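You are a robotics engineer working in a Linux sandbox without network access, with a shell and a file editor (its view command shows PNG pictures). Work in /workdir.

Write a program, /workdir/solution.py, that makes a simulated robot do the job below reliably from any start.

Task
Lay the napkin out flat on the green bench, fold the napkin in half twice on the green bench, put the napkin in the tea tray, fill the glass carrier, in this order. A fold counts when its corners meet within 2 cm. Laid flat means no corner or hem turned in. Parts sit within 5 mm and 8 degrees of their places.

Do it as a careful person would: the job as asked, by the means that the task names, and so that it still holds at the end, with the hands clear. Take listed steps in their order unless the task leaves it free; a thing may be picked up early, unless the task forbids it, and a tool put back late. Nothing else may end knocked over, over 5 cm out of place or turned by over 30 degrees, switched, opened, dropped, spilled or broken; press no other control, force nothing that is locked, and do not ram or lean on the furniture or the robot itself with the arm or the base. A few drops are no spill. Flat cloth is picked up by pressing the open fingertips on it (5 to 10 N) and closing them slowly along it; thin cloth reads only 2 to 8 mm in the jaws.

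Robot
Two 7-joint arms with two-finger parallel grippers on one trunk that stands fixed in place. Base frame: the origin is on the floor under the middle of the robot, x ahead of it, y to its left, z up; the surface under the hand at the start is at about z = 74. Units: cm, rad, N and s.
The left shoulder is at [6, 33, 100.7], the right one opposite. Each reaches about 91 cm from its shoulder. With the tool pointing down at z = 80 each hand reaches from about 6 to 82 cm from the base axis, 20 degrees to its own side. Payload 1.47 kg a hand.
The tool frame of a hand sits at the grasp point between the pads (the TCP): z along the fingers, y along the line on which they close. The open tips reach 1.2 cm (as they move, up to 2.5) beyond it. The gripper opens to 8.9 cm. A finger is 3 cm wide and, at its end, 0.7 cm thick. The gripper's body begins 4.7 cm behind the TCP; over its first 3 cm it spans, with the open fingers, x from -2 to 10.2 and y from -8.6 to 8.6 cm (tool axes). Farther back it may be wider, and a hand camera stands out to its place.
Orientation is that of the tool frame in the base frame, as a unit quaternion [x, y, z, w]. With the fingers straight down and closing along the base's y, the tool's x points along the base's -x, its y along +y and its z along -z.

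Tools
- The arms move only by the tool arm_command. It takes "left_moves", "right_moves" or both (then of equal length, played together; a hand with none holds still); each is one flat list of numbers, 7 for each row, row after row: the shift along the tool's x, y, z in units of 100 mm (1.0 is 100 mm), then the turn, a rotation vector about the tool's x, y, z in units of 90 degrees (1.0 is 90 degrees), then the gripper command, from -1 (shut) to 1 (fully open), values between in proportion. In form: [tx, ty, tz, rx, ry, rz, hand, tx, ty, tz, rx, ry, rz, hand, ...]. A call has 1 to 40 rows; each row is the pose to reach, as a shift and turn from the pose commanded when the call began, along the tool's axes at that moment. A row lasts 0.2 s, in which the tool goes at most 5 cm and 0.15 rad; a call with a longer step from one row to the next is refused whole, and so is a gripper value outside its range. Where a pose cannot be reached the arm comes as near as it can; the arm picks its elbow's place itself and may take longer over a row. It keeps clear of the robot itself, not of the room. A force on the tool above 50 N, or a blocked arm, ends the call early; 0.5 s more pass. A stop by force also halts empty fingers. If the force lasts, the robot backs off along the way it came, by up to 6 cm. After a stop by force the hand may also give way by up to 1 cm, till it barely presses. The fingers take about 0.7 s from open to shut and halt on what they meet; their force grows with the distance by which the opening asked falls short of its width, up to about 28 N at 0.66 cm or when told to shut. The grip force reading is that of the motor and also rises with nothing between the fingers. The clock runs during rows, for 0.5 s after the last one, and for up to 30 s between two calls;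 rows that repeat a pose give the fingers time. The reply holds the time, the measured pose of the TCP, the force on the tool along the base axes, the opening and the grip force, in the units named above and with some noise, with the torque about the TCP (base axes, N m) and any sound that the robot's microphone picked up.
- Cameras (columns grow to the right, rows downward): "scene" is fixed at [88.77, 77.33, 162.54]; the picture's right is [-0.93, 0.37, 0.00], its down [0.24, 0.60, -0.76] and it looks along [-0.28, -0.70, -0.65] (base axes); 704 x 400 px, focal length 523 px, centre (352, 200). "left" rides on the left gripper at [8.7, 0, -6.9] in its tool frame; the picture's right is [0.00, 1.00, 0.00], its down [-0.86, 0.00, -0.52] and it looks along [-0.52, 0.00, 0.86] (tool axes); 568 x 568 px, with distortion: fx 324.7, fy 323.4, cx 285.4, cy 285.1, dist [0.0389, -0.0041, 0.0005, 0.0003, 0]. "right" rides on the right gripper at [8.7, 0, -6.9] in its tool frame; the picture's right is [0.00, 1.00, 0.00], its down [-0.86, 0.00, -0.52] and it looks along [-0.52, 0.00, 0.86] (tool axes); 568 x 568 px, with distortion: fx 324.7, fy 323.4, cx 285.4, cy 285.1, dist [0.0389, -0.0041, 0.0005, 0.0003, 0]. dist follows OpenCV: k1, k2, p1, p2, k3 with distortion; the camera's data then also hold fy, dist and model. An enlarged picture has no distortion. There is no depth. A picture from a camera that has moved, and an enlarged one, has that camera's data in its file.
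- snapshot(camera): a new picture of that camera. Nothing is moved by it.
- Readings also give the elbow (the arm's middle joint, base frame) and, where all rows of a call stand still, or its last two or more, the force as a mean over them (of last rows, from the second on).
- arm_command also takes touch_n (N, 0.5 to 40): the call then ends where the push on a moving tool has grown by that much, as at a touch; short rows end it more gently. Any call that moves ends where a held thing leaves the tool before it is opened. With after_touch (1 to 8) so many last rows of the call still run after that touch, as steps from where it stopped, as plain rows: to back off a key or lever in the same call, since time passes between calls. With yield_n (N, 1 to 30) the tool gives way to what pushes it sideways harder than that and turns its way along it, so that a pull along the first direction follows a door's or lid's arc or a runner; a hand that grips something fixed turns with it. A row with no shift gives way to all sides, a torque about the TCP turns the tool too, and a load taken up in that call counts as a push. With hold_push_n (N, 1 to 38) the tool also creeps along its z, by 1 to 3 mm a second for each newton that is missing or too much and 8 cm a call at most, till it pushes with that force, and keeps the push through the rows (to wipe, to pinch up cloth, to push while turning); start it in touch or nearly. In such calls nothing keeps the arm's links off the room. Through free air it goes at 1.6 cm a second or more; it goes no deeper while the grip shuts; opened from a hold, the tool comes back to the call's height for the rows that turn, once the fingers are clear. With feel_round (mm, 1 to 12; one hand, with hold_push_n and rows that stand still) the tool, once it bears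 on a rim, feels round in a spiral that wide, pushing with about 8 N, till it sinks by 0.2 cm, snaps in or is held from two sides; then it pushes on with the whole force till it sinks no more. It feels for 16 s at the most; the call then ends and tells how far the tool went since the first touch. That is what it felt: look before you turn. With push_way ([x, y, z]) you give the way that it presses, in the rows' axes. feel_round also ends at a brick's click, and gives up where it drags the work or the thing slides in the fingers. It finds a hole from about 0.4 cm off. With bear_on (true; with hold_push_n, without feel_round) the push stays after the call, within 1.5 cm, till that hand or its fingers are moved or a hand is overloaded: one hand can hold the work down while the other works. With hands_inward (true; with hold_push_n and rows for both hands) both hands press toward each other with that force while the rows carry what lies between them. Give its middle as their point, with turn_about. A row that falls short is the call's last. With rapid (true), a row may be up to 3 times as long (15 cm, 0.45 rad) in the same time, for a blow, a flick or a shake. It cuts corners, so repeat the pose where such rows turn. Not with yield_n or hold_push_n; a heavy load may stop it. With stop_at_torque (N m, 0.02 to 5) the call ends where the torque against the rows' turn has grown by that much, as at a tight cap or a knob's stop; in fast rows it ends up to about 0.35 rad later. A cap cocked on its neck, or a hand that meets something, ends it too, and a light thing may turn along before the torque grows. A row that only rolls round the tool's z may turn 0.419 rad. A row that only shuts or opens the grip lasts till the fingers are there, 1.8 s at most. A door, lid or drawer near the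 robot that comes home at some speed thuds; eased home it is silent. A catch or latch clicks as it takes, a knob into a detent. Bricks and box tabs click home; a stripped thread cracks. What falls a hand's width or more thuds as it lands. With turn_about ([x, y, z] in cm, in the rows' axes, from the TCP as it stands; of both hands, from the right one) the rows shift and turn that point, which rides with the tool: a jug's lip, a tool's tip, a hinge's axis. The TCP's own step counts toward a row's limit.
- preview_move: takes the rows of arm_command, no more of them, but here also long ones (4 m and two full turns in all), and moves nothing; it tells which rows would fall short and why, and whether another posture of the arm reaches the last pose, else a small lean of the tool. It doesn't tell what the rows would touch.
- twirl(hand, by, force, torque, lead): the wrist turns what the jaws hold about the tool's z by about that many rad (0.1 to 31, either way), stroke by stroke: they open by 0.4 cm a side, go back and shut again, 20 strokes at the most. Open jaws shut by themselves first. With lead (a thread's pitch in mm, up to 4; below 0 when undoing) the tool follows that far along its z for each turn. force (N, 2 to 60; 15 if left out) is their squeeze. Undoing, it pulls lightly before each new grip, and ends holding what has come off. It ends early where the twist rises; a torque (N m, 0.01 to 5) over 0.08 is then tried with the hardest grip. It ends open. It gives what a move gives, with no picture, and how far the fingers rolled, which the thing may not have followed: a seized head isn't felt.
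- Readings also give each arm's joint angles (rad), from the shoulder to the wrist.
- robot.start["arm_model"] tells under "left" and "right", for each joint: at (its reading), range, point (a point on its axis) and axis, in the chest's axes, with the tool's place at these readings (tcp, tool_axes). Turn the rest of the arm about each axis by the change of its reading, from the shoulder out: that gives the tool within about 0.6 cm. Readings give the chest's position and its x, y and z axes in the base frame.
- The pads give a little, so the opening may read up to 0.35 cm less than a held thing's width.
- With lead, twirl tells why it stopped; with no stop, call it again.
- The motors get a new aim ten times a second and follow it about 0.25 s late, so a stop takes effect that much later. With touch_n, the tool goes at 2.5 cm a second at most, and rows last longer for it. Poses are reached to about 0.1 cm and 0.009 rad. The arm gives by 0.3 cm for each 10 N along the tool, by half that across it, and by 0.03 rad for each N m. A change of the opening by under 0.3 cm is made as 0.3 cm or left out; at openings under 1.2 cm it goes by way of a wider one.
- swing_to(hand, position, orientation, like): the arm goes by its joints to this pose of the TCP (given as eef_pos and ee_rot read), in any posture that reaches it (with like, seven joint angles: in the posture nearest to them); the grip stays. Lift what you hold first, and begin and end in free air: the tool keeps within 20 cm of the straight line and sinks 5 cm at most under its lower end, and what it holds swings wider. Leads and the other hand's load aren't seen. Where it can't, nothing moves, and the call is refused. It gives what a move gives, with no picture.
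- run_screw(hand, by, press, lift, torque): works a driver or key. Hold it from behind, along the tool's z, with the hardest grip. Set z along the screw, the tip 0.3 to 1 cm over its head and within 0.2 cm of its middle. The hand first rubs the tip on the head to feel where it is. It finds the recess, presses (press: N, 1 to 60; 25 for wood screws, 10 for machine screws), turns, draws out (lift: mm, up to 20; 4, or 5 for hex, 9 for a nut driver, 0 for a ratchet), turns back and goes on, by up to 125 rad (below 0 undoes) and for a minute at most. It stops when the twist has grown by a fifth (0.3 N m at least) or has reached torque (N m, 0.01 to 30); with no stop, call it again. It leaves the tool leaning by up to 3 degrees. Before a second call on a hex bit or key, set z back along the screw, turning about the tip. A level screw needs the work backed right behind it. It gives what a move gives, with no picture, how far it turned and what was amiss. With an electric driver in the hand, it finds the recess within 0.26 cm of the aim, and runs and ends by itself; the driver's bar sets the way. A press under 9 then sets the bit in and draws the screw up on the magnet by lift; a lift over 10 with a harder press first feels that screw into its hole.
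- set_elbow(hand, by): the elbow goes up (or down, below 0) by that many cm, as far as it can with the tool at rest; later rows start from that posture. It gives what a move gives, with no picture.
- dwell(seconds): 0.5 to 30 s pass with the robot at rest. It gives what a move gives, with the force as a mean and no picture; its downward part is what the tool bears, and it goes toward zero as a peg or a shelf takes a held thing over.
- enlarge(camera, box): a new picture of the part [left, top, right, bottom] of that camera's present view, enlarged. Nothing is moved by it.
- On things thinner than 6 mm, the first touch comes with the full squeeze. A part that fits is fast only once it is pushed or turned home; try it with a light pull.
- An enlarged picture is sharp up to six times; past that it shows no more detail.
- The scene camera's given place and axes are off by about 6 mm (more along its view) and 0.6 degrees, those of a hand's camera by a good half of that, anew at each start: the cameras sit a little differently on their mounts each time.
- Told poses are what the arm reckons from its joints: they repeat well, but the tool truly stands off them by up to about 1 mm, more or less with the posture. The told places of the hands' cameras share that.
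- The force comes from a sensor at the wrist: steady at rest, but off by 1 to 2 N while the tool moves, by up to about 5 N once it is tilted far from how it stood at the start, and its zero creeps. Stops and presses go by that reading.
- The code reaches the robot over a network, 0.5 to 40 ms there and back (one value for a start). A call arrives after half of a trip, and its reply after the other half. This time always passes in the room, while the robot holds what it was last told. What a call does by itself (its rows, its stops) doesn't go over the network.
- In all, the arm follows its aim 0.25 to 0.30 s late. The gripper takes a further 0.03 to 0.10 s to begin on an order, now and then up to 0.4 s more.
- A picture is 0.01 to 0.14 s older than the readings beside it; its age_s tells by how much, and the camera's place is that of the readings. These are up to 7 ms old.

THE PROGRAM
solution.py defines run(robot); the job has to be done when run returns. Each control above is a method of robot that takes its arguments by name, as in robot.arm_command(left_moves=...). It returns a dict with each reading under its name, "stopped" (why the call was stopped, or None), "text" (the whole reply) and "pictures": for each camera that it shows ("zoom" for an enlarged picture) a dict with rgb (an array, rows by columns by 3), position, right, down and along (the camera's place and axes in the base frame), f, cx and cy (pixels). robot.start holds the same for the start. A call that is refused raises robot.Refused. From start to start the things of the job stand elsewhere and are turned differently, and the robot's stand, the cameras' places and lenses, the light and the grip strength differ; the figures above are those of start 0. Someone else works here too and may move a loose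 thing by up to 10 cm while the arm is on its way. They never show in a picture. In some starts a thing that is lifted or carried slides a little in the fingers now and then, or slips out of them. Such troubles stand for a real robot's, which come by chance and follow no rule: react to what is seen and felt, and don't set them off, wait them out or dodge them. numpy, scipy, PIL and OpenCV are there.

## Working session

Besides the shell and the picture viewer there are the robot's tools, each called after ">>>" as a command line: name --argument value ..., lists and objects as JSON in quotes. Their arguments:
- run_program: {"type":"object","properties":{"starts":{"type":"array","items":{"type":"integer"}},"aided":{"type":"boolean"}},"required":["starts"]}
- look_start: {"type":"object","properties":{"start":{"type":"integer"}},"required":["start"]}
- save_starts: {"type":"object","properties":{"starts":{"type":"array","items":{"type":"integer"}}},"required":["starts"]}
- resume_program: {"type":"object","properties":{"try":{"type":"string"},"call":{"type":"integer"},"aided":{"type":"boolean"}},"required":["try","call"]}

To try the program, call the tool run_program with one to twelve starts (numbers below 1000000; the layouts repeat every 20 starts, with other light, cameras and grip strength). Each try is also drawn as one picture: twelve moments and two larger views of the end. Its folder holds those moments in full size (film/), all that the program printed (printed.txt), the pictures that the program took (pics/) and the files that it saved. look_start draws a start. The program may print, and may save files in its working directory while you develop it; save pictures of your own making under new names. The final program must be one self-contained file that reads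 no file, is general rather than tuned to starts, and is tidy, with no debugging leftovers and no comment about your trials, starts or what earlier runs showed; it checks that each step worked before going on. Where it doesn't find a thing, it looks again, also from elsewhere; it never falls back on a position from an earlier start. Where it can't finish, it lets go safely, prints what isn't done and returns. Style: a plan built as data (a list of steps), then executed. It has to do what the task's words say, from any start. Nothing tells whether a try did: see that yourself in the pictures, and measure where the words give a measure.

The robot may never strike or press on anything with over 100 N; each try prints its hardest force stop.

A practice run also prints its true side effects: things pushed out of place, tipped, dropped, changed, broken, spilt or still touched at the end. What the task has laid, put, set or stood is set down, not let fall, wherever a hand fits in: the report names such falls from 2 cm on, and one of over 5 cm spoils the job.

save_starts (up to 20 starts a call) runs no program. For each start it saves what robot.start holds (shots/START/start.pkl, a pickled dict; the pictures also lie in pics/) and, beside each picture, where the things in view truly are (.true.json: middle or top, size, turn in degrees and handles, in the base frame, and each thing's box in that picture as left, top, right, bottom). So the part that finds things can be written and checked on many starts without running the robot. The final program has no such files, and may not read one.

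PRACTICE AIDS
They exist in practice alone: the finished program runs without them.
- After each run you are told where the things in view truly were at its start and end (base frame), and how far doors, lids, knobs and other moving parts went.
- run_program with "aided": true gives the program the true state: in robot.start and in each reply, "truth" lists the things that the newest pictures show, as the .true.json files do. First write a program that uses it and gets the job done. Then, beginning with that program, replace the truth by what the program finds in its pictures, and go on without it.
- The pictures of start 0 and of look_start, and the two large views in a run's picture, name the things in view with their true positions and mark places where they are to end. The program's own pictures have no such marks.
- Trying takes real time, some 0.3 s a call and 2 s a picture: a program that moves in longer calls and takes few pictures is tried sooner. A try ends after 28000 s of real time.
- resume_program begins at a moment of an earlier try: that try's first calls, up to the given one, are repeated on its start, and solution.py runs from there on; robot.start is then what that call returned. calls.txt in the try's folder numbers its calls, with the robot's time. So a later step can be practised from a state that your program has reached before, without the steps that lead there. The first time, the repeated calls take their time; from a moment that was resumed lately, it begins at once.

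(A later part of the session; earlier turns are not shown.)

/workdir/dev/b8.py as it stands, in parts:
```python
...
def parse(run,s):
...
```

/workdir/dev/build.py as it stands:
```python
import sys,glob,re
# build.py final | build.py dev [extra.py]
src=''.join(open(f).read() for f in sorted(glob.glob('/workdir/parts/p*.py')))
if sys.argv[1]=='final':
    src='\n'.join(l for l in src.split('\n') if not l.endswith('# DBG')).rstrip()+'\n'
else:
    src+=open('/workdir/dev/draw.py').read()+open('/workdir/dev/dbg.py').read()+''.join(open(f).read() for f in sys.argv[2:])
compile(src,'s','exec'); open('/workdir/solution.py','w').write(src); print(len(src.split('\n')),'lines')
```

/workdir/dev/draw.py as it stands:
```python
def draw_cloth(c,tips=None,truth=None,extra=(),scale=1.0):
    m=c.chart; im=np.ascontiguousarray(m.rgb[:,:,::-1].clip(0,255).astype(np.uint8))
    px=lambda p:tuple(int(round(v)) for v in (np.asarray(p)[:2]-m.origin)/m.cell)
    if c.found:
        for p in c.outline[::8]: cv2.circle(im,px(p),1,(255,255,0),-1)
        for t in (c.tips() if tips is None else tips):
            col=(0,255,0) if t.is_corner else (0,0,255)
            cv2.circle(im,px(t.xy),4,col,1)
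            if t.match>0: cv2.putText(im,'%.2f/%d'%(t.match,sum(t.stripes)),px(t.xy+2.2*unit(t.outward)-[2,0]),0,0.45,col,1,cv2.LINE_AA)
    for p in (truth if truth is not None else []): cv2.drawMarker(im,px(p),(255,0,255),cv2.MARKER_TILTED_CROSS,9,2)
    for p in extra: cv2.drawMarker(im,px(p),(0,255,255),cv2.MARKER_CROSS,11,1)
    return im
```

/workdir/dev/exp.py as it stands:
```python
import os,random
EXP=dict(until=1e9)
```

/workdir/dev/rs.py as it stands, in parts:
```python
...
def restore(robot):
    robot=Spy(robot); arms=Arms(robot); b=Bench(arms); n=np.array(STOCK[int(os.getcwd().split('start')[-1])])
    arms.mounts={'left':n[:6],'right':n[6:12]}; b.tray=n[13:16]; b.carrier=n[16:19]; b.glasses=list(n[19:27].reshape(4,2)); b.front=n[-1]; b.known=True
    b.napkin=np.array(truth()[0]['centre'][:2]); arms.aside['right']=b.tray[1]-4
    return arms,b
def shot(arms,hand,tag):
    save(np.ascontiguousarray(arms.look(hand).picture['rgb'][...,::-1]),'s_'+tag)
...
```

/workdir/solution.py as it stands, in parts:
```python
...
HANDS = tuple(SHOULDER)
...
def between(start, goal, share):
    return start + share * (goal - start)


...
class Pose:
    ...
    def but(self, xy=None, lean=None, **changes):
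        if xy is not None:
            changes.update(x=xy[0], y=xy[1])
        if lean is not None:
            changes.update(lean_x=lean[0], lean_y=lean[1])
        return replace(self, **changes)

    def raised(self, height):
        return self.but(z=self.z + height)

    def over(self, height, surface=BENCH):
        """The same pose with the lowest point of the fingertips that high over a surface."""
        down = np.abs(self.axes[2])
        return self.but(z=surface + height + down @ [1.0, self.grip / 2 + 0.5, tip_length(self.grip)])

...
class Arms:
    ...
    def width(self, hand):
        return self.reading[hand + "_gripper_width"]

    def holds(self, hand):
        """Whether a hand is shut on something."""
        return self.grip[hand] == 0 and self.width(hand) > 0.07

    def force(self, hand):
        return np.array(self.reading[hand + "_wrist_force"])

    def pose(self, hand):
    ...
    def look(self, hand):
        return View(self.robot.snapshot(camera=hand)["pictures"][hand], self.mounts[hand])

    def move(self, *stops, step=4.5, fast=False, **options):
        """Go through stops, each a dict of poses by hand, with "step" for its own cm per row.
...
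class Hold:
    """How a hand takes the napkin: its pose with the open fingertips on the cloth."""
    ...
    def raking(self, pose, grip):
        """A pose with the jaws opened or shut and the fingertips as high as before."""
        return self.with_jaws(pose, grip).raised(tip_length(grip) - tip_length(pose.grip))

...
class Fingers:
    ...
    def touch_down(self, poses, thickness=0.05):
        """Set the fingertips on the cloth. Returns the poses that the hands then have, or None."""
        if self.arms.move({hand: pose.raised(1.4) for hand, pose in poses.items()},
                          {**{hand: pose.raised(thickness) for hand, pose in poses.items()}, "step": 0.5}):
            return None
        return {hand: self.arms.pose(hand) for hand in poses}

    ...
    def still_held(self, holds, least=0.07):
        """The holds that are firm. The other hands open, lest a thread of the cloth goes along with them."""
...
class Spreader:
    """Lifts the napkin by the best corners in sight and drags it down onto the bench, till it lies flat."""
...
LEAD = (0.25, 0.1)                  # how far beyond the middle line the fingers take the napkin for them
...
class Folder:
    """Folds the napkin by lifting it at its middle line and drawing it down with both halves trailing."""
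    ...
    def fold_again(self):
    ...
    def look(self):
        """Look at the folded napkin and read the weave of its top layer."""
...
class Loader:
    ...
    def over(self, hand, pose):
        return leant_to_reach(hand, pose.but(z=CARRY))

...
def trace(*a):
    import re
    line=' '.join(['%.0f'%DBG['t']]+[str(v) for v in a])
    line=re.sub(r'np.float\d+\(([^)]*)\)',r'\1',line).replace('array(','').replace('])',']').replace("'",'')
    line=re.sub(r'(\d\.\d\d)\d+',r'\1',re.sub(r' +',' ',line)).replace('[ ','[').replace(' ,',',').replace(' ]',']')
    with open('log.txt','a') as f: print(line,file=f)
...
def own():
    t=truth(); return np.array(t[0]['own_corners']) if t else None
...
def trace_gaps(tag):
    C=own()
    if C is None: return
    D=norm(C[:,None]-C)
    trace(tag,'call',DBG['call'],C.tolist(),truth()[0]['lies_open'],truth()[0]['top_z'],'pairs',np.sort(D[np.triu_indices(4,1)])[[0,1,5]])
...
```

```bash
cd /workdir; python3 dev/mkrs.py 077_start143 077_start144 077_start147; rm -f /tmp/ticket_*; cat > dev/x24.py <<'E'
MARG={143:[2.89,0.46]}
V=dict(first=4.5,G=8.9,at_fold=2.4,at_hems=1.8,alternate=True,lead=0.1,trail=45)
def ratchet(F,holds):
    arms=F.arms; fi=F.fingers
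    down=fi.touch_down({h:k.pose for h,k in holds.items()},0.25)
    arms.move(*({h:holds[h].raking(p,p.grip-share*V['first']) for h,p in down.items()} for share in (0,0,0,0.2,0.4,0.6,0.8,1,1)),hold_push_n=9)
    trace_gaps('   stroke1 %s'%[(arms.width(h),arms.force(h)[2]) for h in holds])
    for hands in ([['right'],['left']] if V['alternate'] else [HANDS]):
        arms.move({h:arms.pose(h).raised(1.2) for h in hands})
        arms.move({**{h:holds[h].pose.raised(1.2) for h in hands},'rows':3},{**{h:holds[h].pose.raised(0.1) for h in hands},'step':0.5})
        trace_gaps('   reopened %s'%[(arms.width(h),arms.force(h)[2]) for h in holds])
    down={h:arms.pose(h) for h in holds}
    arms.move(*({h:holds[h].raking(p,between(p.grip,1.8,share)) for h,p in down.items()} for share in (0,0,0,0.1,0.2,0.3,0.45,0.6,0.8,1,1)),hold_push_n=9)
    trace_gaps("   gathered %s" % [(arms.width(h), arms.force(h)[2]) for h in holds])
    arms.move({hand: arms.pose(hand).raised(0.5 + 0.03 * arms.force(hand)[2]) for hand in holds})
    arms.move({hand: arms.pose(hand).but(grip=0.0).over(0.4) for hand in holds})
    trace_gaps("   shut %s" % [arms.width(h) for h in holds])
    shot(arms,'right','shut'); shot(arms,'left','shut')
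    return fi.still_held(holds)
def run(robot):
    global GATHER,LEAD
    v=int(os.getcwd().split('start')[-1])
    arms,b=restore(robot); S=Spreader(arms,b); F=Folder(arms,b,S)
    C=own(); order=[(C[:,:2]-C[:,:2].mean(0))@np.array(w) for w in ((0,1),(0,-1))]
    trace('EXP',V,'shift1: 0 shift2: 0')
    F.folds=1; F.ahead=0.0; F.margins=np.array(MARG[v]); F.look()
    GATHER=V['G']; Hold.pleat=property(lambda s:(s.pose.grip+V['first']-1.2)/2)
    F.fingers.gather=lambda holds:ratchet(F,holds)
    F.fold_again(); F.look()
E
python3 dev/build.py dev dev/exp.py dev/rs.py dev/x24.py; python3 -c "import ast;ast.parse(open('solution.py').read())"; grep -n "weaves" runs/077_start144/log.txt runs/077_start147/log.txt | cut -c1-150
```

```text
2271 lines
runs/077_start144/log.txt:88:303 weaves [(100, [2.89, 0.46], [49.25, -26.1]), (100, [2.89, 0.46], [49.22, -26.02])]
runs/077_start147/log.txt:96:329 weaves [(100, [2.89, 0.46], [49.64, -25.75]), (100, [2.89, 0.46], [49.54, -25.36])]
```

>>> resume_program --try "077_start143" --call 115 --aided true

```text
start 143: the program ran to its end; ended at 276 s after 31 calls; force stops 0; side effects: none; picture: runs/078_start143/film.png
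truly, at the start (base frame, cm): napkin middle [42.0, -20.0, 76.1], its own corners [[43.4, -18.5, 74.1], [32.5, -25.2, 74.6], [36.4, -17.5, 75.2], [43.2, -22.6, 78.9]], 17% lying open; green bench top [59.8, -19.8, 74.0], turned -90.0 degrees; tea tray top [42.1, -53.7, 74.4], turned -85.0 degrees; glass carrier middle [51.9, 7.2, 80.7], turned -85.0 degrees; chai glass middle [28.6, 3.1, 78.0], turned -90.0 degrees; chai glass middle [27.9, 12.5, 78.0], turned -59.0 degrees; chai glass middle [36.8, 4.6, 78.0], turned -101.0 degrees; chai glass middle [39.4, 14.5, 78.0], turned -96.0 degrees
truly, at the end (base frame, cm): napkin middle [41.4, -24.3, 74.5], its own corners [[48.9, -14.3, 74.4], [47.3, -16.4, 74.1], [47.6, -17.5, 74.1], [49.8, -15.5, 74.1]], 28% lying open; green bench top [59.8, -19.8, 74.0], turned -90.0 degrees; tea tray top [42.1, -53.7, 74.4], turned -85.0 degrees; glass carrier middle [51.9, 7.2, 80.7], turned -85.0 degrees; chai glass middle [46.4, 23.2, 78.0], turned -90.0 degrees; chai glass middle [27.9, 12.5, 78.0], turned -59.0 degrees; chai glass middle [58.7, 22.4, 78.0], turned -100.0 degrees; chai glass middle [39.4, 14.5, 78.0], turned -96.0 degrees; tea tray middle [42.1, -53.7, 75.1], turned -85.0 degrees
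```

```bash
cd /workdir; cut -c1-230 runs/078_start143/log.txt; python3 dev/mm.py 3 500 'runs/078_start143/d*s_*.jpg' 'runs/078_start143/d*fold2.jpg' 2>&1 | tail -1; ls runs/078_start143; cat dev/mm.py
```

```text
225 EXP {first: 4.5, G: 8.9, at_fold: 2.4, at_hems: 1.8, alternate: True, lead: 0.1, trail: 45} shift1: 0 shift2: 0
229 fold1 call 5 [[49.8, -2.8, 74.2], [49.8, -36.2, 74.1], [49.9, -36.5, 74.3], [49.7, -2.7, 74.3]] 0.52 75.5 pairs [0.17 0.37 33.8]
229 frame [41.95 -20.08] 179.62 [17.6 33.82] area 0.52 mid [[41.9, -19.9, 74.2]]
229 sides -17.06 0.0 [([36.15, -20.25], 91.02), ([49.34, -19.73], 88.72)]
229 runway (0.0, [42.7, -26.99]) [42.7 -26.99]
238 stroke1 [(4.39, 9.9), (4.39, 11.8)] call 9 [[49.2, -4.8, 74.2], [50.4, -33.9, 74.1], [50.6, -34.1, 74.3], [49.1, -4.8, 74.3]] 0.44 77.1 pairs [0.14 0.35 29.34]
240 !! stopped in row 1 (right hand): the held thing left the tool; the commanded pose is now the [49.74 -19.73 77.71 178.51 0.34 -0. 4.4]
242 reopened [(4.32, 0.7), (8.87, 2.8)] call 11 [[49.1, -4.7, 74.2], [50.4, -34.0, 74.1], [50.5, -34.2, 74.3], [49.0, -4.7, 74.3]] 0.45 77.3 pairs [0.14 0.3 29.54]
244 reopened [(8.87, 5.0), (8.87, 3.3)] call 13 [[49.1, -4.7, 74.2], [50.3, -34.0, 74.1], [50.4, -34.3, 74.3], [49.0, -4.7, 74.3]] 0.45 77.6 pairs [0.14 0.37 29.63]
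247 gathered [(1.67, 10.0), (1.73, 9.7)] call 14 [[49.4, -7.9, 74.2], [51.0, -30.6, 74.1], [51.0, -30.8, 74.2], [49.6, -8.2, 74.2]] 0.34 78.5 pairs [0.22 0.36 22.96]
250 shut [0.27, 0.37] call 16 [[48.9, -7.6, 74.2], [49.8, -30.7, 74.1], [49.8, -30.9, 74.3], [49.3, -8.3, 74.2]] 0.33 79.0 pairs [0.28 0.81 23.32]
252 hung way -90 call 20 [[49.7, -3.4, 74.7], [49.1, -4.8, 76.4], [49.1, -6.4, 76.9], [49.9, -2.1, 76.4]] 0.08 92.1 pairs [1.68 2.15 4.4]
257 landed call 21 [[49.0, -14.3, 74.5], [47.5, -16.4, 74.0], [47.8, -17.4, 74.1], [49.9, -15.6, 74.1]] 0.22 79.3 pairs [1.05 1.63 3.35]
276 fold2 call 31 [[48.9, -14.3, 74.4], [47.3, -16.4, 74.1], [47.6, -17.5, 74.1], [49.8, -15.5, 74.1]] 0.28 76.5 pairs [1.14 1.53 3.47]
276 frame [41.21 -23.77] 274.45 [17.83 18.1] area 0.28 mid [[41.4, -24.3, 74.5]]
calls.txt
d01_both.jpg
d02_both.jpg
d03_fold1.jpg
d04_s_shut.jpg
d05_s_shut.jpg
d06_both.jpg
d07_both.jpg
d08_fold2.jpg
film
film.png
log.txt
moves.txt
pics
printed.txt
solution.py
views01_strip.pkl
views02_stack.pkl
import sys,glob,cv2,numpy as np
# mm.py cols width patterns...
cols,w=int(sys.argv[1]),int(sys.argv[2]); ims=[]
for p in sys.argv[3:]:
    part=[cv2.resize(cv2.imread(f),(w,w),interpolation=cv2.INTER_AREA) for f in sorted(glob.glob(p))]
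    ims+=part+[np.zeros((w,w,3),np.uint8)]*(-len(part)%cols)
cv2.imwrite('/workdir/viz/a.jpg',np.vstack([np.hstack(ims[i:i+cols]) for i in range(0,len(ims),cols)]))
```

View /workdir/viz/a.jpg

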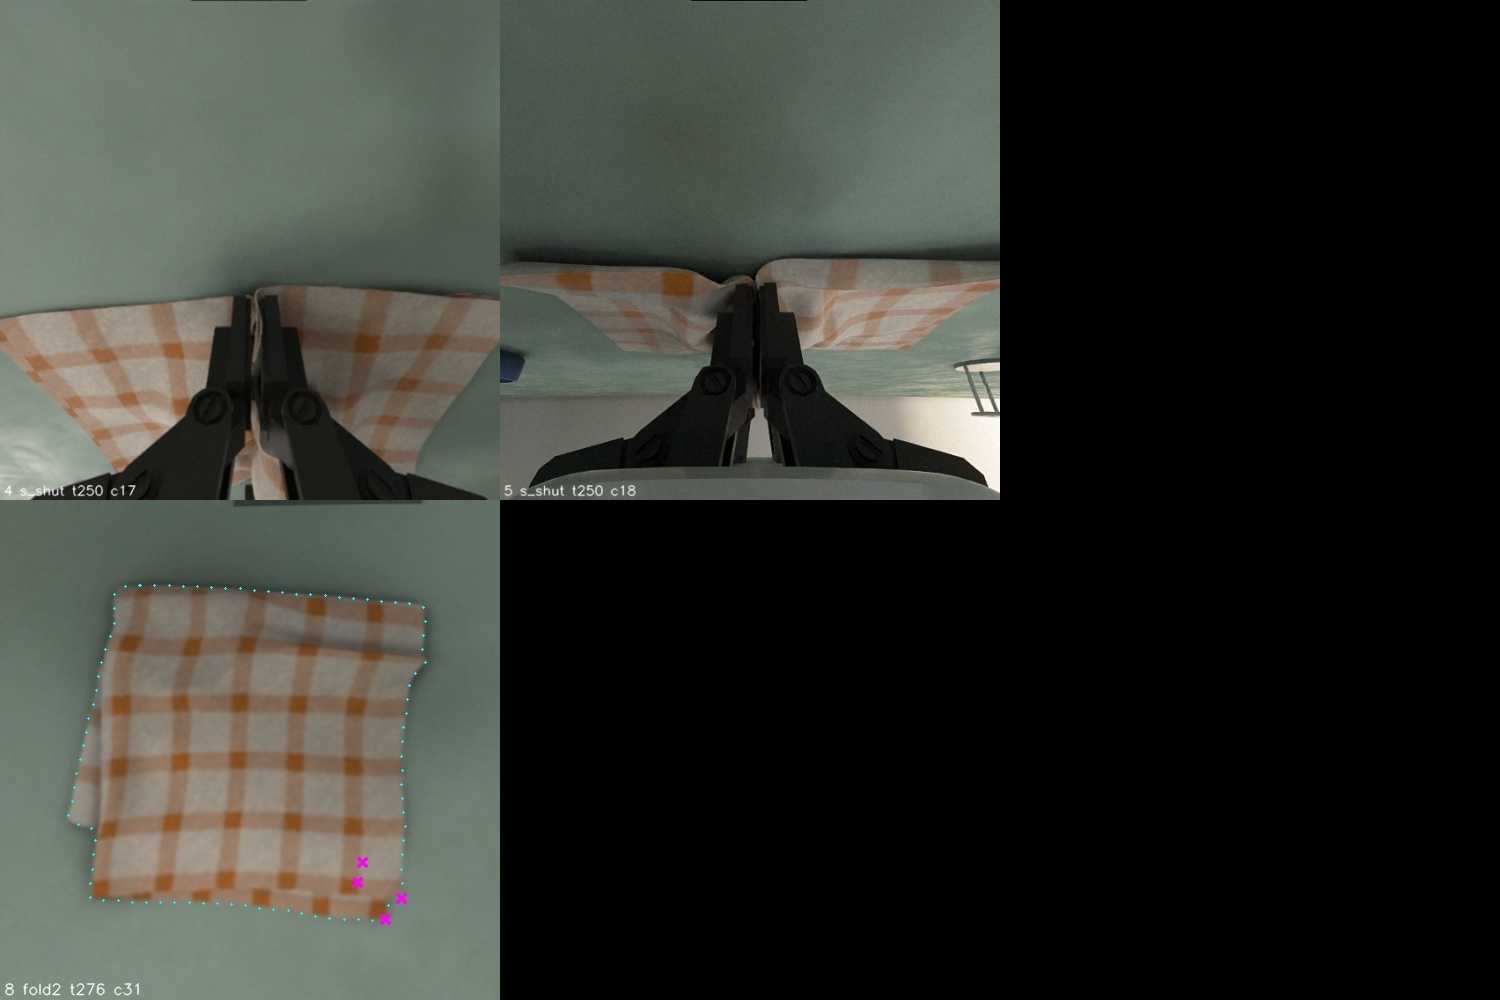

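```bash
cd /workdir; sed -i 's/first=4.5/first=7.0/; s/alternate=True/alternate=False/' dev/x24.py; python3 dev/build.py dev dev/exp.py dev/rs.py dev/x24.py
```

```text
2271 lines
```

>>> resume_program --try "077_start143" --call 115 --aided true

```text
start 143: the program ran to its end; ended at 306 s after 49 calls; force stops 0; side effects: none; picture: runs/079_start143/film.png
truly, at the start (base frame, cm): napkin middle [42.0, -20.0, 76.1], its own corners [[43.4, -18.5, 74.1], [32.5, -25.2, 74.6], [36.4, -17.5, 75.2], [43.2, -22.6, 78.9]], 17% lying open; green bench top [59.8, -19.8, 74.0], turned -90.0 degrees; tea tray top [42.1, -53.7, 74.4], turned -85.0 degrees; glass carrier middle [51.9, 7.2, 80.7], turned -85.0 degrees; chai glass middle [28.6, 3.1, 78.0], turned -90.0 degrees; chai glass middle [27.9, 12.5, 78.0], turned -59.0 degrees; chai glass middle [36.8, 4.6, 78.0], turned -101.0 degrees; chai glass middle [39.4, 14.5, 78.0], turned -96.0 degrees
truly, at the end (base frame, cm): napkin middle [41.9, -22.3, 74.6], its own corners [[49.6, -19.4, 74.7], [50.0, -11.0, 74.2], [50.4, -10.8, 74.1], [49.9, -20.5, 74.3]], 31% lying open; green bench top [59.8, -19.8, 74.0], turned -90.0 degrees; tea tray top [42.1, -53.7, 74.4], turned -85.0 degrees; glass carrier middle [51.9, 7.2, 80.7], turned -85.0 degrees; chai glass middle [46.4, 23.2, 78.0], turned -90.0 degrees; chai glass middle [27.9, 12.5, 78.0], turned -59.0 degrees; chai glass middle [58.7, 22.4, 78.0], turned -100.0 degrees; chai glass middle [39.4, 14.5, 78.0], turned -96.0 degrees
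```

```bash
cd /workdir; cut -c1-230 runs/079_start143/log.txt; python3 dev/mm.py 3 500 'runs/079_start143/d*[t2].jpg' 2>&1 | tail -1
```

```text
225 EXP {first: 7.0, G: 8.9, at_fold: 2.4, at_hems: 1.8, alternate: False, lead: 0.1, trail: 45} shift1: 0 shift2: 0
229 fold1 call 5 [[49.8, -2.8, 74.2], [49.8, -36.2, 74.1], [49.9, -36.5, 74.3], [49.7, -2.7, 74.3]] 0.52 75.5 pairs [0.17 0.37 33.8]
229 frame [41.86 -20.11] 179.62 [17.58 33.78] area 0.52 mid [[41.9, -19.9, 74.2]]
229 sides -17.08 0.0 [([36.08, -20.23], 91.30), ([49.24, -19.73], 88.73)]
229 runway (0.0, [42.6, -26.98]) [42.6 -26.98]
239 stroke1 [(1.87, 10.7), (1.73, 9.0)] call 9 [[49.2, -6.2, 74.2], [50.6, -32.4, 74.1], [50.8, -32.7, 74.2], [49.1, -6.2, 74.3]] 0.4 77.6 pairs [0.14 0.37 26.55]
242 reopened [(8.87, 4.9), (8.87, 1.0)] call 11 [[50.0, -5.7, 74.2], [50.4, -33.5, 74.1], [50.5, -33.8, 74.3], [49.9, -5.6, 74.3]] 0.45 77.0 pairs [0.17 0.37 28.21]
245 gathered [(1.77, 10.3), (1.53, 9.2)] call 12 [[50.5, -9.3, 74.2], [51.3, -29.5, 74.1], [51.5, -29.8, 74.3], [50.3, -9.3, 74.3]] 0.33 78.9 pairs [0.22 0.41 20.54]
248 shut [0.92, 0.88] call 14 [[50.3, -8.7, 74.1], [51.2, -29.1, 74.1], [51.4, -29.2, 74.3], [50.2, -8.7, 74.2]] 0.33 79.2 pairs [0.14 0.3 20.54]
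248 AGAIN [0.92, 0.88]
251 ironed [([-1., 0.6, 9.8], 75.85), ([-0.6, -0.3, 6.5], 75.4)]
263 fold1 call 26 [[50.4, -5.6, 74.2], [51.3, -31.8, 74.1], [51.5, -32.0, 74.3], [50.3, -5.6, 74.3]] 0.45 77.7 pairs [0.14 0.35 26.43]
263 frame [41.77 -19.71] 181.78 [17.68 29.38] area 0.44 mid [[41.8, -19.6, 74.6]]
263 sides -17.31 -0.04 [([35.71, -14.97], 86.64), ([48.52, -15.43], 86.95)]
263 runway (0.60, [42.41, -25.19]) [42.33 -22.19]
272 stroke1 [(1.77, 9.7), (1.77, 8.4)] call 29 [[50.4, -8.6, 74.1], [51.3, -31.4, 74.1], [51.5, -31.8, 74.2], [50.3, -8.6, 74.2]] 0.37 77.5 pairs [0.14 0.46 23.23]
275 reopened [(8.87, 3.8), (8.87, 2.3)] call 31 [[50.3, -7.2, 74.2], [50.9, -31.9, 74.1], [51.0, -32.3, 74.2], [50.2, -7.2, 74.3]] 0.41 77.5 pairs [0.14 0.42 25.11]
278 gathered [(1.56, 9.6), (1.63, 9.3)] call 32 [[50.4, -10.8, 74.6], [51.8, -28.1, 74.1], [52.0, -28.6, 74.2], [50.3, -10.8, 74.7]] 0.3 79.3 pairs [0.14 0.55 17.89]
280 shut [0.27, 0.37] call 34 [[50.1, -10.4, 74.3], [51.0, -28.6, 74.1], [51.1, -29.2, 74.2], [50.1, -11.3, 74.2]] 0.3 80.0 pairs [0.62 0.91 18.83]
283 hung way -88 call 38 [[49.0, -0.5, 81.2], [50.2, -3.5, 74.1], [50.7, -5.4, 74.1], [49.3, -0.7, 82.4]] 0.12 91.9 pairs [1.25 1.96 9.64]
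288 landed call 39 [[49.4, -19.4, 74.5], [49.2, -11.1, 74.2], [49.7, -10.9, 74.1], [49.9, -20.7, 74.2]] 0.24 79.5 pairs [0.55 1.42 9.8]
306 fold2 call 49 [[49.6, -19.4, 74.7], [50.0, -11.0, 74.2], [50.4, -10.8, 74.1], [49.9, -20.5, 74.3]] 0.31 77.1 pairs [0.46 1.21 9.71]
306 frame [41.71 -21.1] 268.69 [20.89 17.7] area 0.31 mid [[41.9, -22.3, 74.6]]
```

View /workdir/viz/a.jpg

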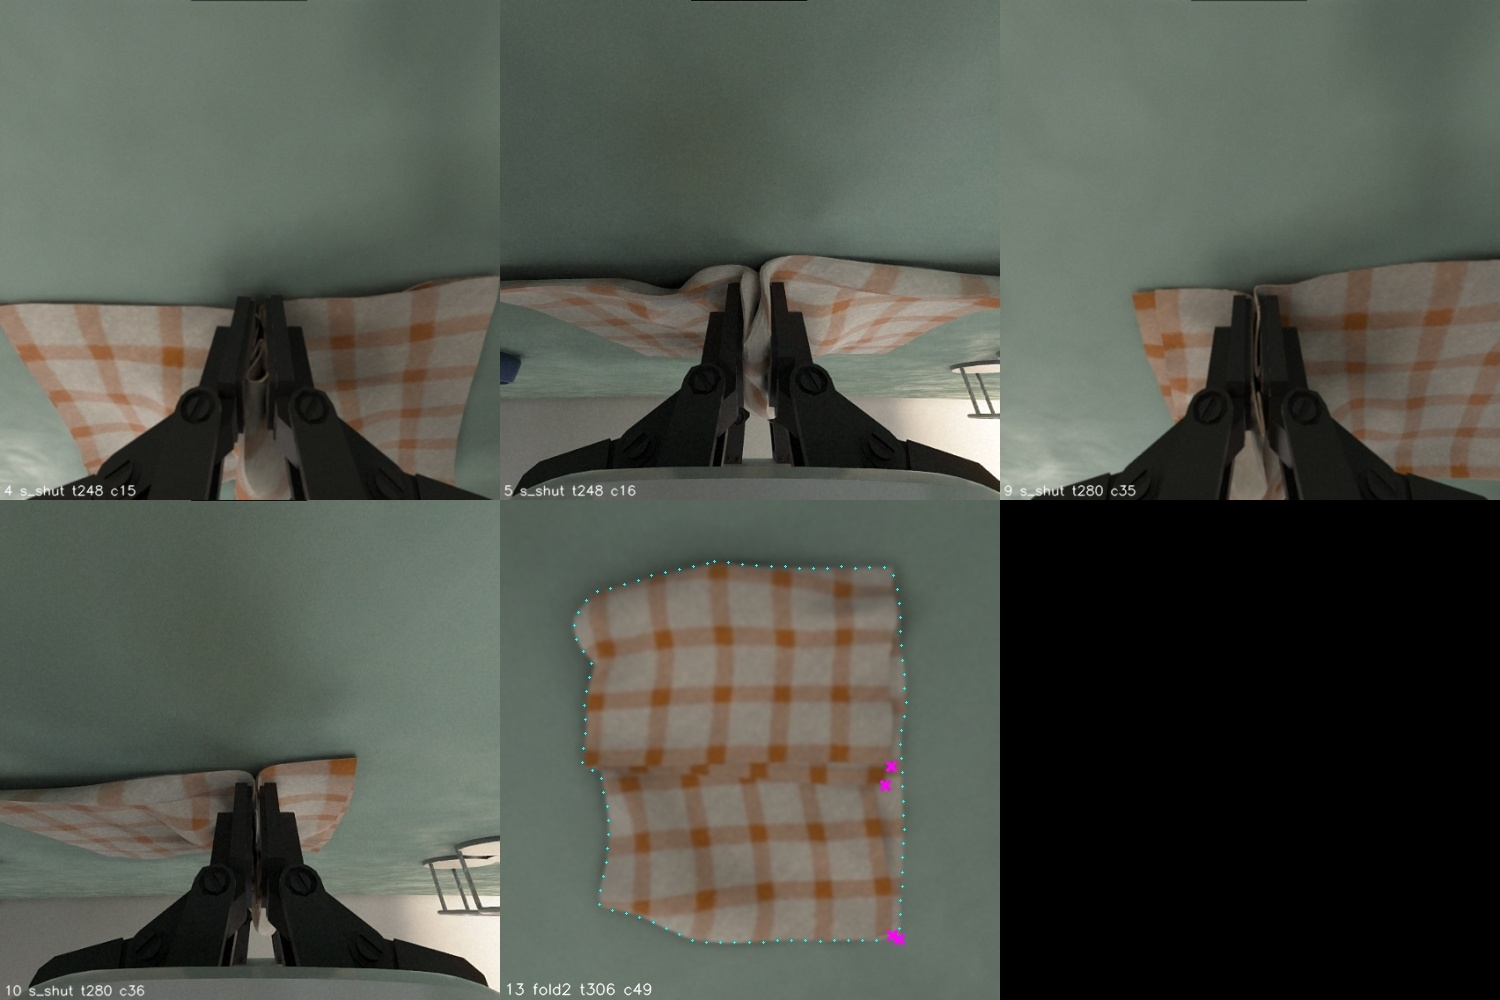

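```bash
cd /workdir; python3 - <<'E'
import cv2,numpy as np,glob
ims=[]
for f in ['runs/078_start143/d04_s_shut.jpg','runs/079_start143/d04_s_shut.jpg','runs/079_start143/d09_s_shut.jpg']:
    im=cv2.imread(f)[310:568,225:345]
    im=(255*(im/255.)**0.6).astype(np.uint8)
    ims.append(cv2.resize(im,None,fx=4,fy=4,interpolation=cv2.INTER_CUBIC))
cv2.imwrite('viz/a.jpg',np.hstack(ims))
E
```

```text
(no output)
```

View /workdir/viz/a.jpg

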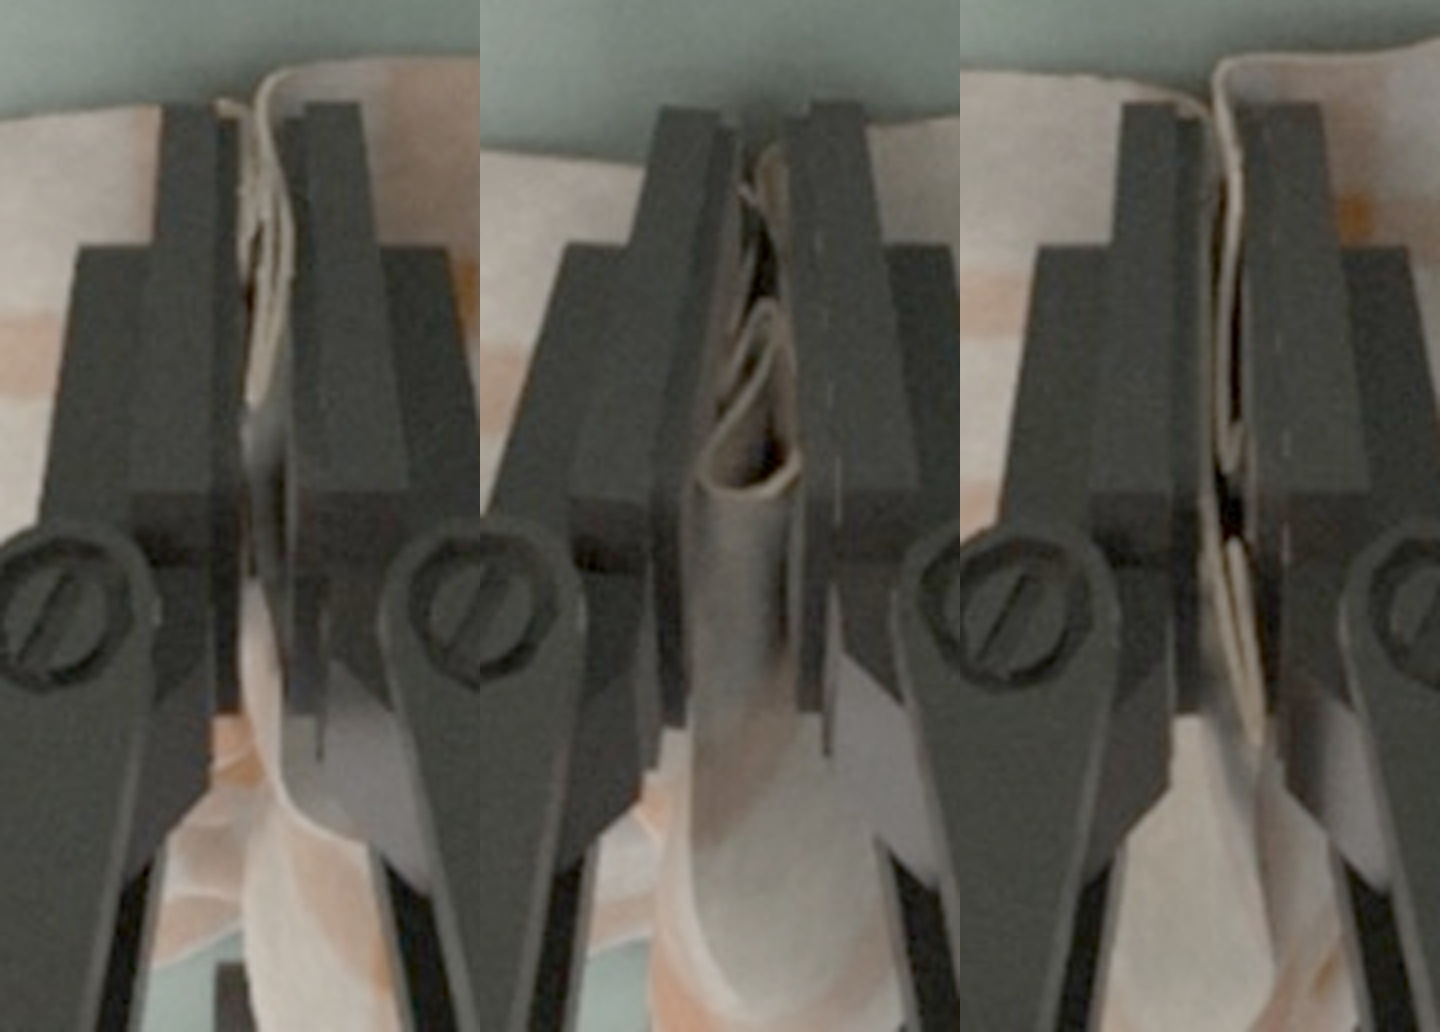

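```bash
cd /workdir; ls -t dev/x*.py | head -30 | tr '\n' ' '; grep -ln "part\|loose\|ease" dev/x*.py; for d in runs/06[0-9]* runs/07[0-6]*; do grep -H -m1 "EXP" $d/log.txt 2>/dev/null | cut -c1-200; done | awk -F'_start' '!s[$1]++ || c[$1]++<3' | head -70
```

```text
dev/x24.py dev/x23.py dev/x22.py dev/x21.py dev/x20.py dev/x10.py dev/x9.py dev/x8.py dev/x7.py dev/x6.py dev/x5.py dev/x1.py dev/x4.py dev/xm.py dev/x3.py dev/xl.py dev/x2.py dev/xlib.py dev/x5.py
dev/x8.py
runs/074_start102/log.txt:17 EXP {until: 830, shift1: 0.3, shift2: 0.35, hem2: 1.2, dskew: 0.6, aside3: 3.0, open3: 8.3}
runs/074_start103/log.txt:46 EXP {until: 830, shift1: 0.6, shift2: 0.35, hem2: 1.2, dskew: 0.6, aside3: 1.2, open3: 8.3}
runs/074_start105/log.txt:22 EXP {until: 830, shift1: 0.6, shift2: 0.35, hem2: 1.2, dskew: -0.6, aside3: 1.2, open3: 8.9}
runs/074_start106/log.txt:18 EXP {until: 830, shift1: 0.6, shift2: -0.15, hem2: 1.2, dskew: 0.6, aside3: 3.0, open3: 8.3}
runs/075_start97/log.txt:147 EXP {until: 1000000000.0, shift1: 0.2, shift2: 0.0, hem2: 1.2, aside3: 2.0, open3: 8.9, trail2: 45, shut2: (0.8, 0.8), open2: 8.0}
runs/076_start122/log.txt:15 EXP {until: 430, shift1: 0.25, shift2: -0.15}
runs/076_start125/log.txt:17 EXP {until: 430, shift1: 0.25, shift2: -0.15}
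runs/076_start127/log.txt:15 EXP {until: 430, shift1: 0.25, shift2: -0.15}
runs/076_start128/log.txt:18 EXP {until: 430, shift1: 0.25, shift2: -0.15}
```

```bash
cd /workdir; ls -d runs/07[0-6]* | tr '\n' ' '; echo; cat dev/x21.py | cut -c1-220; cut -c1-220 runs/075_start97/log.txt | head -60
```

```text
runs/070_start97 runs/071_start97 runs/072_start97 runs/073_start97 runs/074_start102 runs/074_start103 runs/074_start105 runs/074_start106 runs/074_start107 runs/074_start108 runs/074_start111 runs/074_start113 runs/074_start114 runs/074_start117 runs/074_start119 runs/074_start120 runs/075_start97 runs/076_start122 runs/076_start125 runs/076_start127 runs/076_start128 runs/076_start129 runs/076_start131 runs/076_start132 runs/076_start134 runs/076_start136 runs/076_start137 runs/076_start139 runs/076_start140 
def gap_now(n):
    C=own(); return np.sort(norm(C[:,None]-C)[np.triu_indices(4,1)])[n]
def run(robot):
    v=int(os.getcwd().split('start')[-1]); robot=Spy(robot); rnd=random.Random(v); EXP['until']=830
    arms=Arms(robot); bench=Bench(arms); S=Spreader(arms,bench); F=Folder(arms,bench,S); L=Loader(arms,bench); fails=0
    while fails<8 and DBG['t']<EXP['until']:
        try:
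            if not bench.known: bench.survey()
            EXP.update(shift1=rnd.choice([0.3,0.6]),shift2=rnd.choice([-0.15,0.1,0.35]),dskew=rnd.choice([-0.6,0,0.6]),aside3=rnd.choice([1.2,3.0]),open3=rnd.choice([8.3,8.9])); trace('EXP',EXP)
            L.make_room(); S.lay_flat(); trace('DONE lay_flat'); trace('FLAT',0,own().tolist())
            F.fold_once(); F.look_at_strip()
            if gap_now(1)>2.0: trace('UNFOLD strip'); F.open_strip(); continue
            F.fold_again(); F.look_at_stack()
            if gap_now(5)<2.6: F.put_in_tray(); F.look_at_stack()
            if DBG['t']>EXP['until']-150: break
            trace('UNFOLD stack'); F.open_stack()
        except Failure as e:
            trace('FAIL',e); fails+=1; L.give_up(); S.fingers.give_up(); S.held={}
            if isinstance(e,Moved): bench.known=False
        except Exception as e:
            import traceback; trace('FAIL EXC',traceback.format_exc()); fails+=3; S.fingers.give_up(); S.held={}
147 EXP {until: 1000000000.0, shift1: 0.2, shift2: 0.0, hem2: 1.2, aside3: 2.0, open3: 8.9, trail2: 45, shut2: (0.8, 0.8), open2: 8.0}
154 fold1 call 6 [[49.9, -30.5, 74.1], [49.9, -30.0, 74.2], [50.2, 3.5, 74.2], [49.8, 3.5, 74.1]] 0.5 75.5 pairs [0.41 0.51 34.]
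154 frame [41.9 -12.99] 180.02 [17.39 33.17] area 0.50 mid [[42.0, -13.0, 74.2]]
154 sides [[50.07, -30.19], [50.36, 3.64]] [33.7 -13.14] [50.82 -13.28] 179.51
154 runway (0.0, [42.8, -20.21]) [42.8 -20.21]
164 gathered [(1.78, 10.6), (1.78, 9.7)] call 10 [[50.9, -27.1, 74.1], [50.9, -26.6, 74.2], [50.3, 0.5, 74.2], [50.0, 0.5, 74.1]] 0.41 77.5 pairs [0.32 0.51 27.61]
166 shut [0.7, 0.63] call 12 [[50.9, -26.8, 74.1], [50.8, -25.6, 74.2], [50.7, 0.0, 74.2], [49.9, 0.4, 74.2]] 0.41 77.6 pairs [0.89 1.21 27.22]
168 !! stopped in row 8 (right hand): the held thing left the tool; the commanded pose is now the [35.04 2.85 92.47 -0.48 28. -0.24 0.8] [49.75 2.73 92.3 179.52 0. 0. 0.8]
```

```bash
cd /workdir; python3 dev/f4.py 'runs/074*' 'runs/076*' | grep -v "gathered\|shut\|hung" | cut -c1-125 | awk '/fold1/{l=$0; next} {if(l){print l; l=""}; print}' | head -220
```

```text
074_start103 556 ['0.3', '0.35'] fold1 in-out L [-0.3  0.8] R [-0.7  0.8]
     landed   along [ 0.0  1.7  2.2  2.3] across [ 0.0 -1.3 -4.6 -3.4] gap 5.06
     fold2    along [ 0.0  1.6  2.3  2.4] across [ 0.0 -1.2 -4.6 -3.3] gap 5.11
074_start106 153 ['0.6', '-0.15'] fold1 in-out L [ 0.1  0.8] R [ 0.1  0.4]
     landed   along [ 0.0  2.6 -0.2 -1.2] across [ 0.0 -3.1 -1.1 -0.4] gap 4.58
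     fold2    along [ 0.0  2.9 -0.1 -1.1] across [ 0.0 -2.9 -1.2 -0.5] gap 4.58
074_start106 382 ['0.6', '-0.15'] fold1 in-out L [ 1.9 -0.5] R [ 0.4 -0.7]
     landed   along [ 0.0 -1.5 -2.4 -3.8] across [ 0.0  4.7  3.6  3.5] gap 5.16
     fold2    along [ 0.0 -1.3 -2.0 -3.4] across [ 0.0  4.6  3.6  3.6] gap 4.96
074_start107 289 ['0.3', '0.35'] fold1 in-out L [-0.6  1.5] R [-0.5  1.0]
     landed   along [ 0.0  3.1  0.5 -0.7] across [ 0.0 -2.8 -1.4  0.6] gap 5.03
     fold2    along [ 0.0  3.4  0.7 -0.6] across [ 0.0 -2.7 -1.5  0.4] gap 5.
074_start113 367 ['0.3', '0.35'] fold1 in-out L [ 0.6  0.6] R [-0.8  0.1]
     landed   along [ 0.0  0.6 -0.7 -1.1] across [ 0.0  0.7 -1.6  0.9] gap 2.95
     fold2    along [ 0.0  0.6 -0.5 -0.9] across [ 0.0  0.8 -1.5  0.9] gap 2.9
074_start117 181 ['0.3', '-0.15'] fold1 in-out L [ 1.5  0.7] R [-0.2  0.3]
     landed   along [ 0.0  2.6 -0.7 -2.2] across [ 0.0 -3.2 -1.4 -0.2] gap 5.66
     fold2    along [ 0.0  3.1 -0.4 -1.9] across [ 0.0 -2.9 -1.6 -0.5] gap 5.55
076_start122 321 ['0.25', '0.1'] fold1 in-out L [-0.1  0.4] R [ 0.1 -0.2]
     landed   along [ 0.0  0.8  0.8 -1.3] across [ 0.0 -0.1 -3.5 -2.9] gap 3.61
     fold2    along [ 0.0  0.8  0.5 -1.4] across [ 0.0 -0.1 -3.8 -2.9] gap 3.85
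076_start125 257 ['0.25', '-0.15'] fold1 in-out L [-0.2 -0.4] R [-0.1 -0.9]
     landed   along [ 0.0  0.3 -0.3 -2.6] across [ 0.0 -0.2  0.5  1.7] gap 3.49
     fold2    along [ 0.0  0.3 -0.4 -2.7] across [ 0.0 -0.2  0.5  1.7] gap 3.59
076_start128 451 ['0.25', '0.1'] fold1 in-out L [-0.8 -0.6] R [ 1.6 -1.1]
     landed   along [ 0.0 -0.3  0.0 -0.7] across [ 0.0 -0.4 -2.1 -1.7] gap 2.18
     fold2    along [ 0.0 -0.1  0.1 -0.5] across [ 0.0 -0.5 -2.1 -1.7] gap 2.19
     up       z [ 0.0 -0.3 -1.4  0.5] x [ 0.0 -0.1 -1.2 -0.8] y [ 0.0 -0.5 -3.2 -2.0]
     landed   along [ 0.0 -0.4  0.9 -2.1] across [ 0.0 -0.5 -1.1 -1.3] gap 3.01
     tray     along [ 0.0 -0.5  0.7 -2.2] across [ 0.0 -0.4 -1.0 -1.2] gap 2.91
076_start129 374 ['0.25', '-0.15'] fold1 in-out L [-2.5  0.8] R [ 0.3  0.1]
     landed   along [ 0.0  1.5 -0.3 -2.2] across [ 0.0 -2.9 -0.3 -0.2] gap 4.58
     fold2    along [ 0.0  1.9 -0.2 -2.1] across [ 0.0 -2.7 -0.3 -0.5] gap 4.57
076_start131 235 ['0.25', '0.1'] fold1 in-out L [ 0.9  1.0] R [ 0.1  0.6]
     landed   along [ 0.0  1.5  1.2  0.6] across [ 0.0 -0.7 -2.4 -1.6] gap 2.69
     fold2    along [ 0.0  1.5  1.3  0.7] across [ 0.0 -0.8 -2.4 -1.6] gap 2.74
     up       z [ 0.0 -1.5 -2.2 -2.9] x [ 0.0 -0.4 -2.0 -2.2] y [ 0.0 -0.2 -1.1 -1.3]
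     landed   along [ 0.0  0.7  0.5  0.5] across [ 0.0 -0.4 -1.9 -1.6] gap 1.97
     tray     along [ 0.0  1.0  0.6  0.6] across [ 0.0 -0.7 -2.3 -1.9] gap 2.4
     up       z [ 0.0 -1.5 -1.9 -1.7] x [ 0.0 -0.4 -1.9 -1.1] y [ 0.0 -0.2 -1.4 -1.7]
     landed   along [ 0.0  1.2  1.3  0.9] across [ 0.0 -0.5 -2.2 -1.5] gap 2.57
     fold2    along [ 0.0  1.3  1.4  1.1] across [ 0.0 -0.5 -2.2 -1.6] gap 2.62
076_start132 334 ['0.25', '0.1'] fold1 in-out L [ 0.0 -0.2] R [ 0.2 -1.1]
     landed   along [ 0.0  0.0  0.7 -1.2] across [ 0.0  0.6  0.2  0.2] gap 1.9
     fold2    along [ 0.0  0.0  1.0 -0.7] across [ 0.0  0.4  0.8  0.9] gap 1.71
     up       z [ 0.0 -1.3 -2.2 -0.7] x [ 0.0  0.1  1.1  0.7] y [ 0.0 -0.8 -1.2 -1.7]
     landed   along [ 0.0  0.7  1.5 -0.2] across [ 0.0  0.2  1.1  1.1] gap 2.02
     tray     along [ 0.0  0.7  1.4 -0.3] across [ 0.0  0.2  1.1  1.1] gap 1.91
076_start134 406 ['0.25', '0.1'] fold1 in-out L [ 0.6  1.1] R [-0.9  0.5]
     landed   along [ 0.0  1.6 -0.1 -0.7] across [ 0.0 -0.6  0.6  2.2] gap 3.68
     fold2    along [ 0.0  1.6 -0.2 -0.7] across [ 0.0 -0.5  0.3  1.9] gap 3.38
076_start136 281 ['0.25', '0.1'] fold1 in-out L [ 0.2  0.7] R [ 0.3  0.0]
     landed   along [ 0.0  0.9  2.0  0.2] across [ 0.0  0.5 -3.1 -0.2] gap 3.76
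     fold2    along [ 0.0  1.0  2.2  0.3] across [ 0.0  0.6 -2.9 -0.2] gap 3.72
076_start137 256 ['0.25', '-0.15'] fold1 in-out L [ 0.1  0.3] R [ 0.1  0.2]
     landed   along [ 0.0  0.2  0.2 -0.6] across [ 0.0  0.5 -2.0 -1.7] gap 2.5
     fold2    along [ 0.0  0.2  0.3 -0.5] across [ 0.0  0.5 -2.1 -1.8] gap 2.61
     up       z [ 0.0  0.5  0.0  0.1] x [ 0.0  1.0 -1.2 -1.3] y [ 0.0  0.1 -1.3 -2.4]
     landed   along [ 0.0 -0.8 -0.1 -0.2] across [ 0.0  0.8 -1.2 -1.4] gap 2.28
     tray     along [ 0.0 -0.5  0.1 -0.0] across [ 0.0  0.8 -1.2 -1.4] gap 2.26
     up       z [ 0.0  0.6  0.5  0.4] x [ 0.0  1.5 -0.9 -1.2] y [ 0.0 -0.6 -0.9 -1.4]
     landed   along [ 0.0 -0.6 -0.9 -1.7] across [ 0.0  1.7 -0.3 -0.0] gap 2.06
     fold2    along [ 0.0 -0.3 -0.5 -1.1] across [ 0.0  1.3 -0.7 -0.5] gap 2.01
076_start139 243 ['0.25', '-0.15'] fold1 in-out L [-0.1  0.1] R [-0.4 -0.9]
     landed   along [ 0.0  3.0  0.7 -3.7] across [ 0.0 -4.8 -6.2  0.7] gap 8.62
     fold2    along [ 0.0  3.4  1.2 -3.5] across [ 0.0 -4.3 -5.9  0.9] gap 8.6
076_start139 424 ['0.25', '0.1'] fold1 in-out L [ 0.0  0.2] R [-0.3 -0.4]
     landed   along [ 0.0  4.3 -4.1 -0.2] across [ 0.0 -6.4 -6.9 -0.2] gap 8.44
     fold2    along [ 0.0  4.5 -3.9  0.1] across [ 0.0 -6.0 -6.8 -0.0] gap 8.46
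076_start140 389 ['0.25', '-0.15'] fold1 in-out L [ 0.2  0.2] R [-0.3  0.0]
     landed   along [ 0.0  0.3  0.2 -0.8] across [ 0.0  0.5 -1.1 -0.3] gap 1.6
     fold2    along [ 0.0  0.4  0.4 -0.5] across [ 0.0  0.5 -0.9 -0.2] gap 1.4
     up       z [ 0.0 -0.9 -4.0 -3.9] x [ 0.0  1.5  0.1  0.8] y [ 0.0 -1.4  2.1  1.6]
     landed   along [  0.0   0.0  11.2  10.7] across [ 0.0  1.4  3.5  3.9] gap 11.71
     tray     along [  0.0   0.2  11.7  11.2] across [ 0.0  1.3  3.7  4.1] gap 12.25
```

```bash
cd /workdir; python3 - <<'E'
import cv2,numpy as np,glob
ims=[]
for r,k in [('077_start141',0),('077_start142',0),('077_start143',0),('077_start144',0),('077_start145',0),('077_start147',0),('077_start148',1),('077_start150',0),('077_start151',0),('077_start152',0),('076_start122',0),('076_start125',0),('076_start128',0),('076_start131',0),('076_start134',0),('076_start137',0)]:
    f=sorted(glob.glob(f'runs/{r}/d*fold2.jpg'))[k]
    im=cv2.resize(cv2.imread(f),(420,420),interpolation=cv2.INTER_AREA); cv2.putText(im,r[-3:],(5,20),0,0.7,(255,255,255),2); ims.append(im)
cv2.imwrite('viz/a.jpg',np.vstack([np.hstack(ims[i:i+4]) for i in range(0,16,4)]))
E
```

```text
(no output)
```

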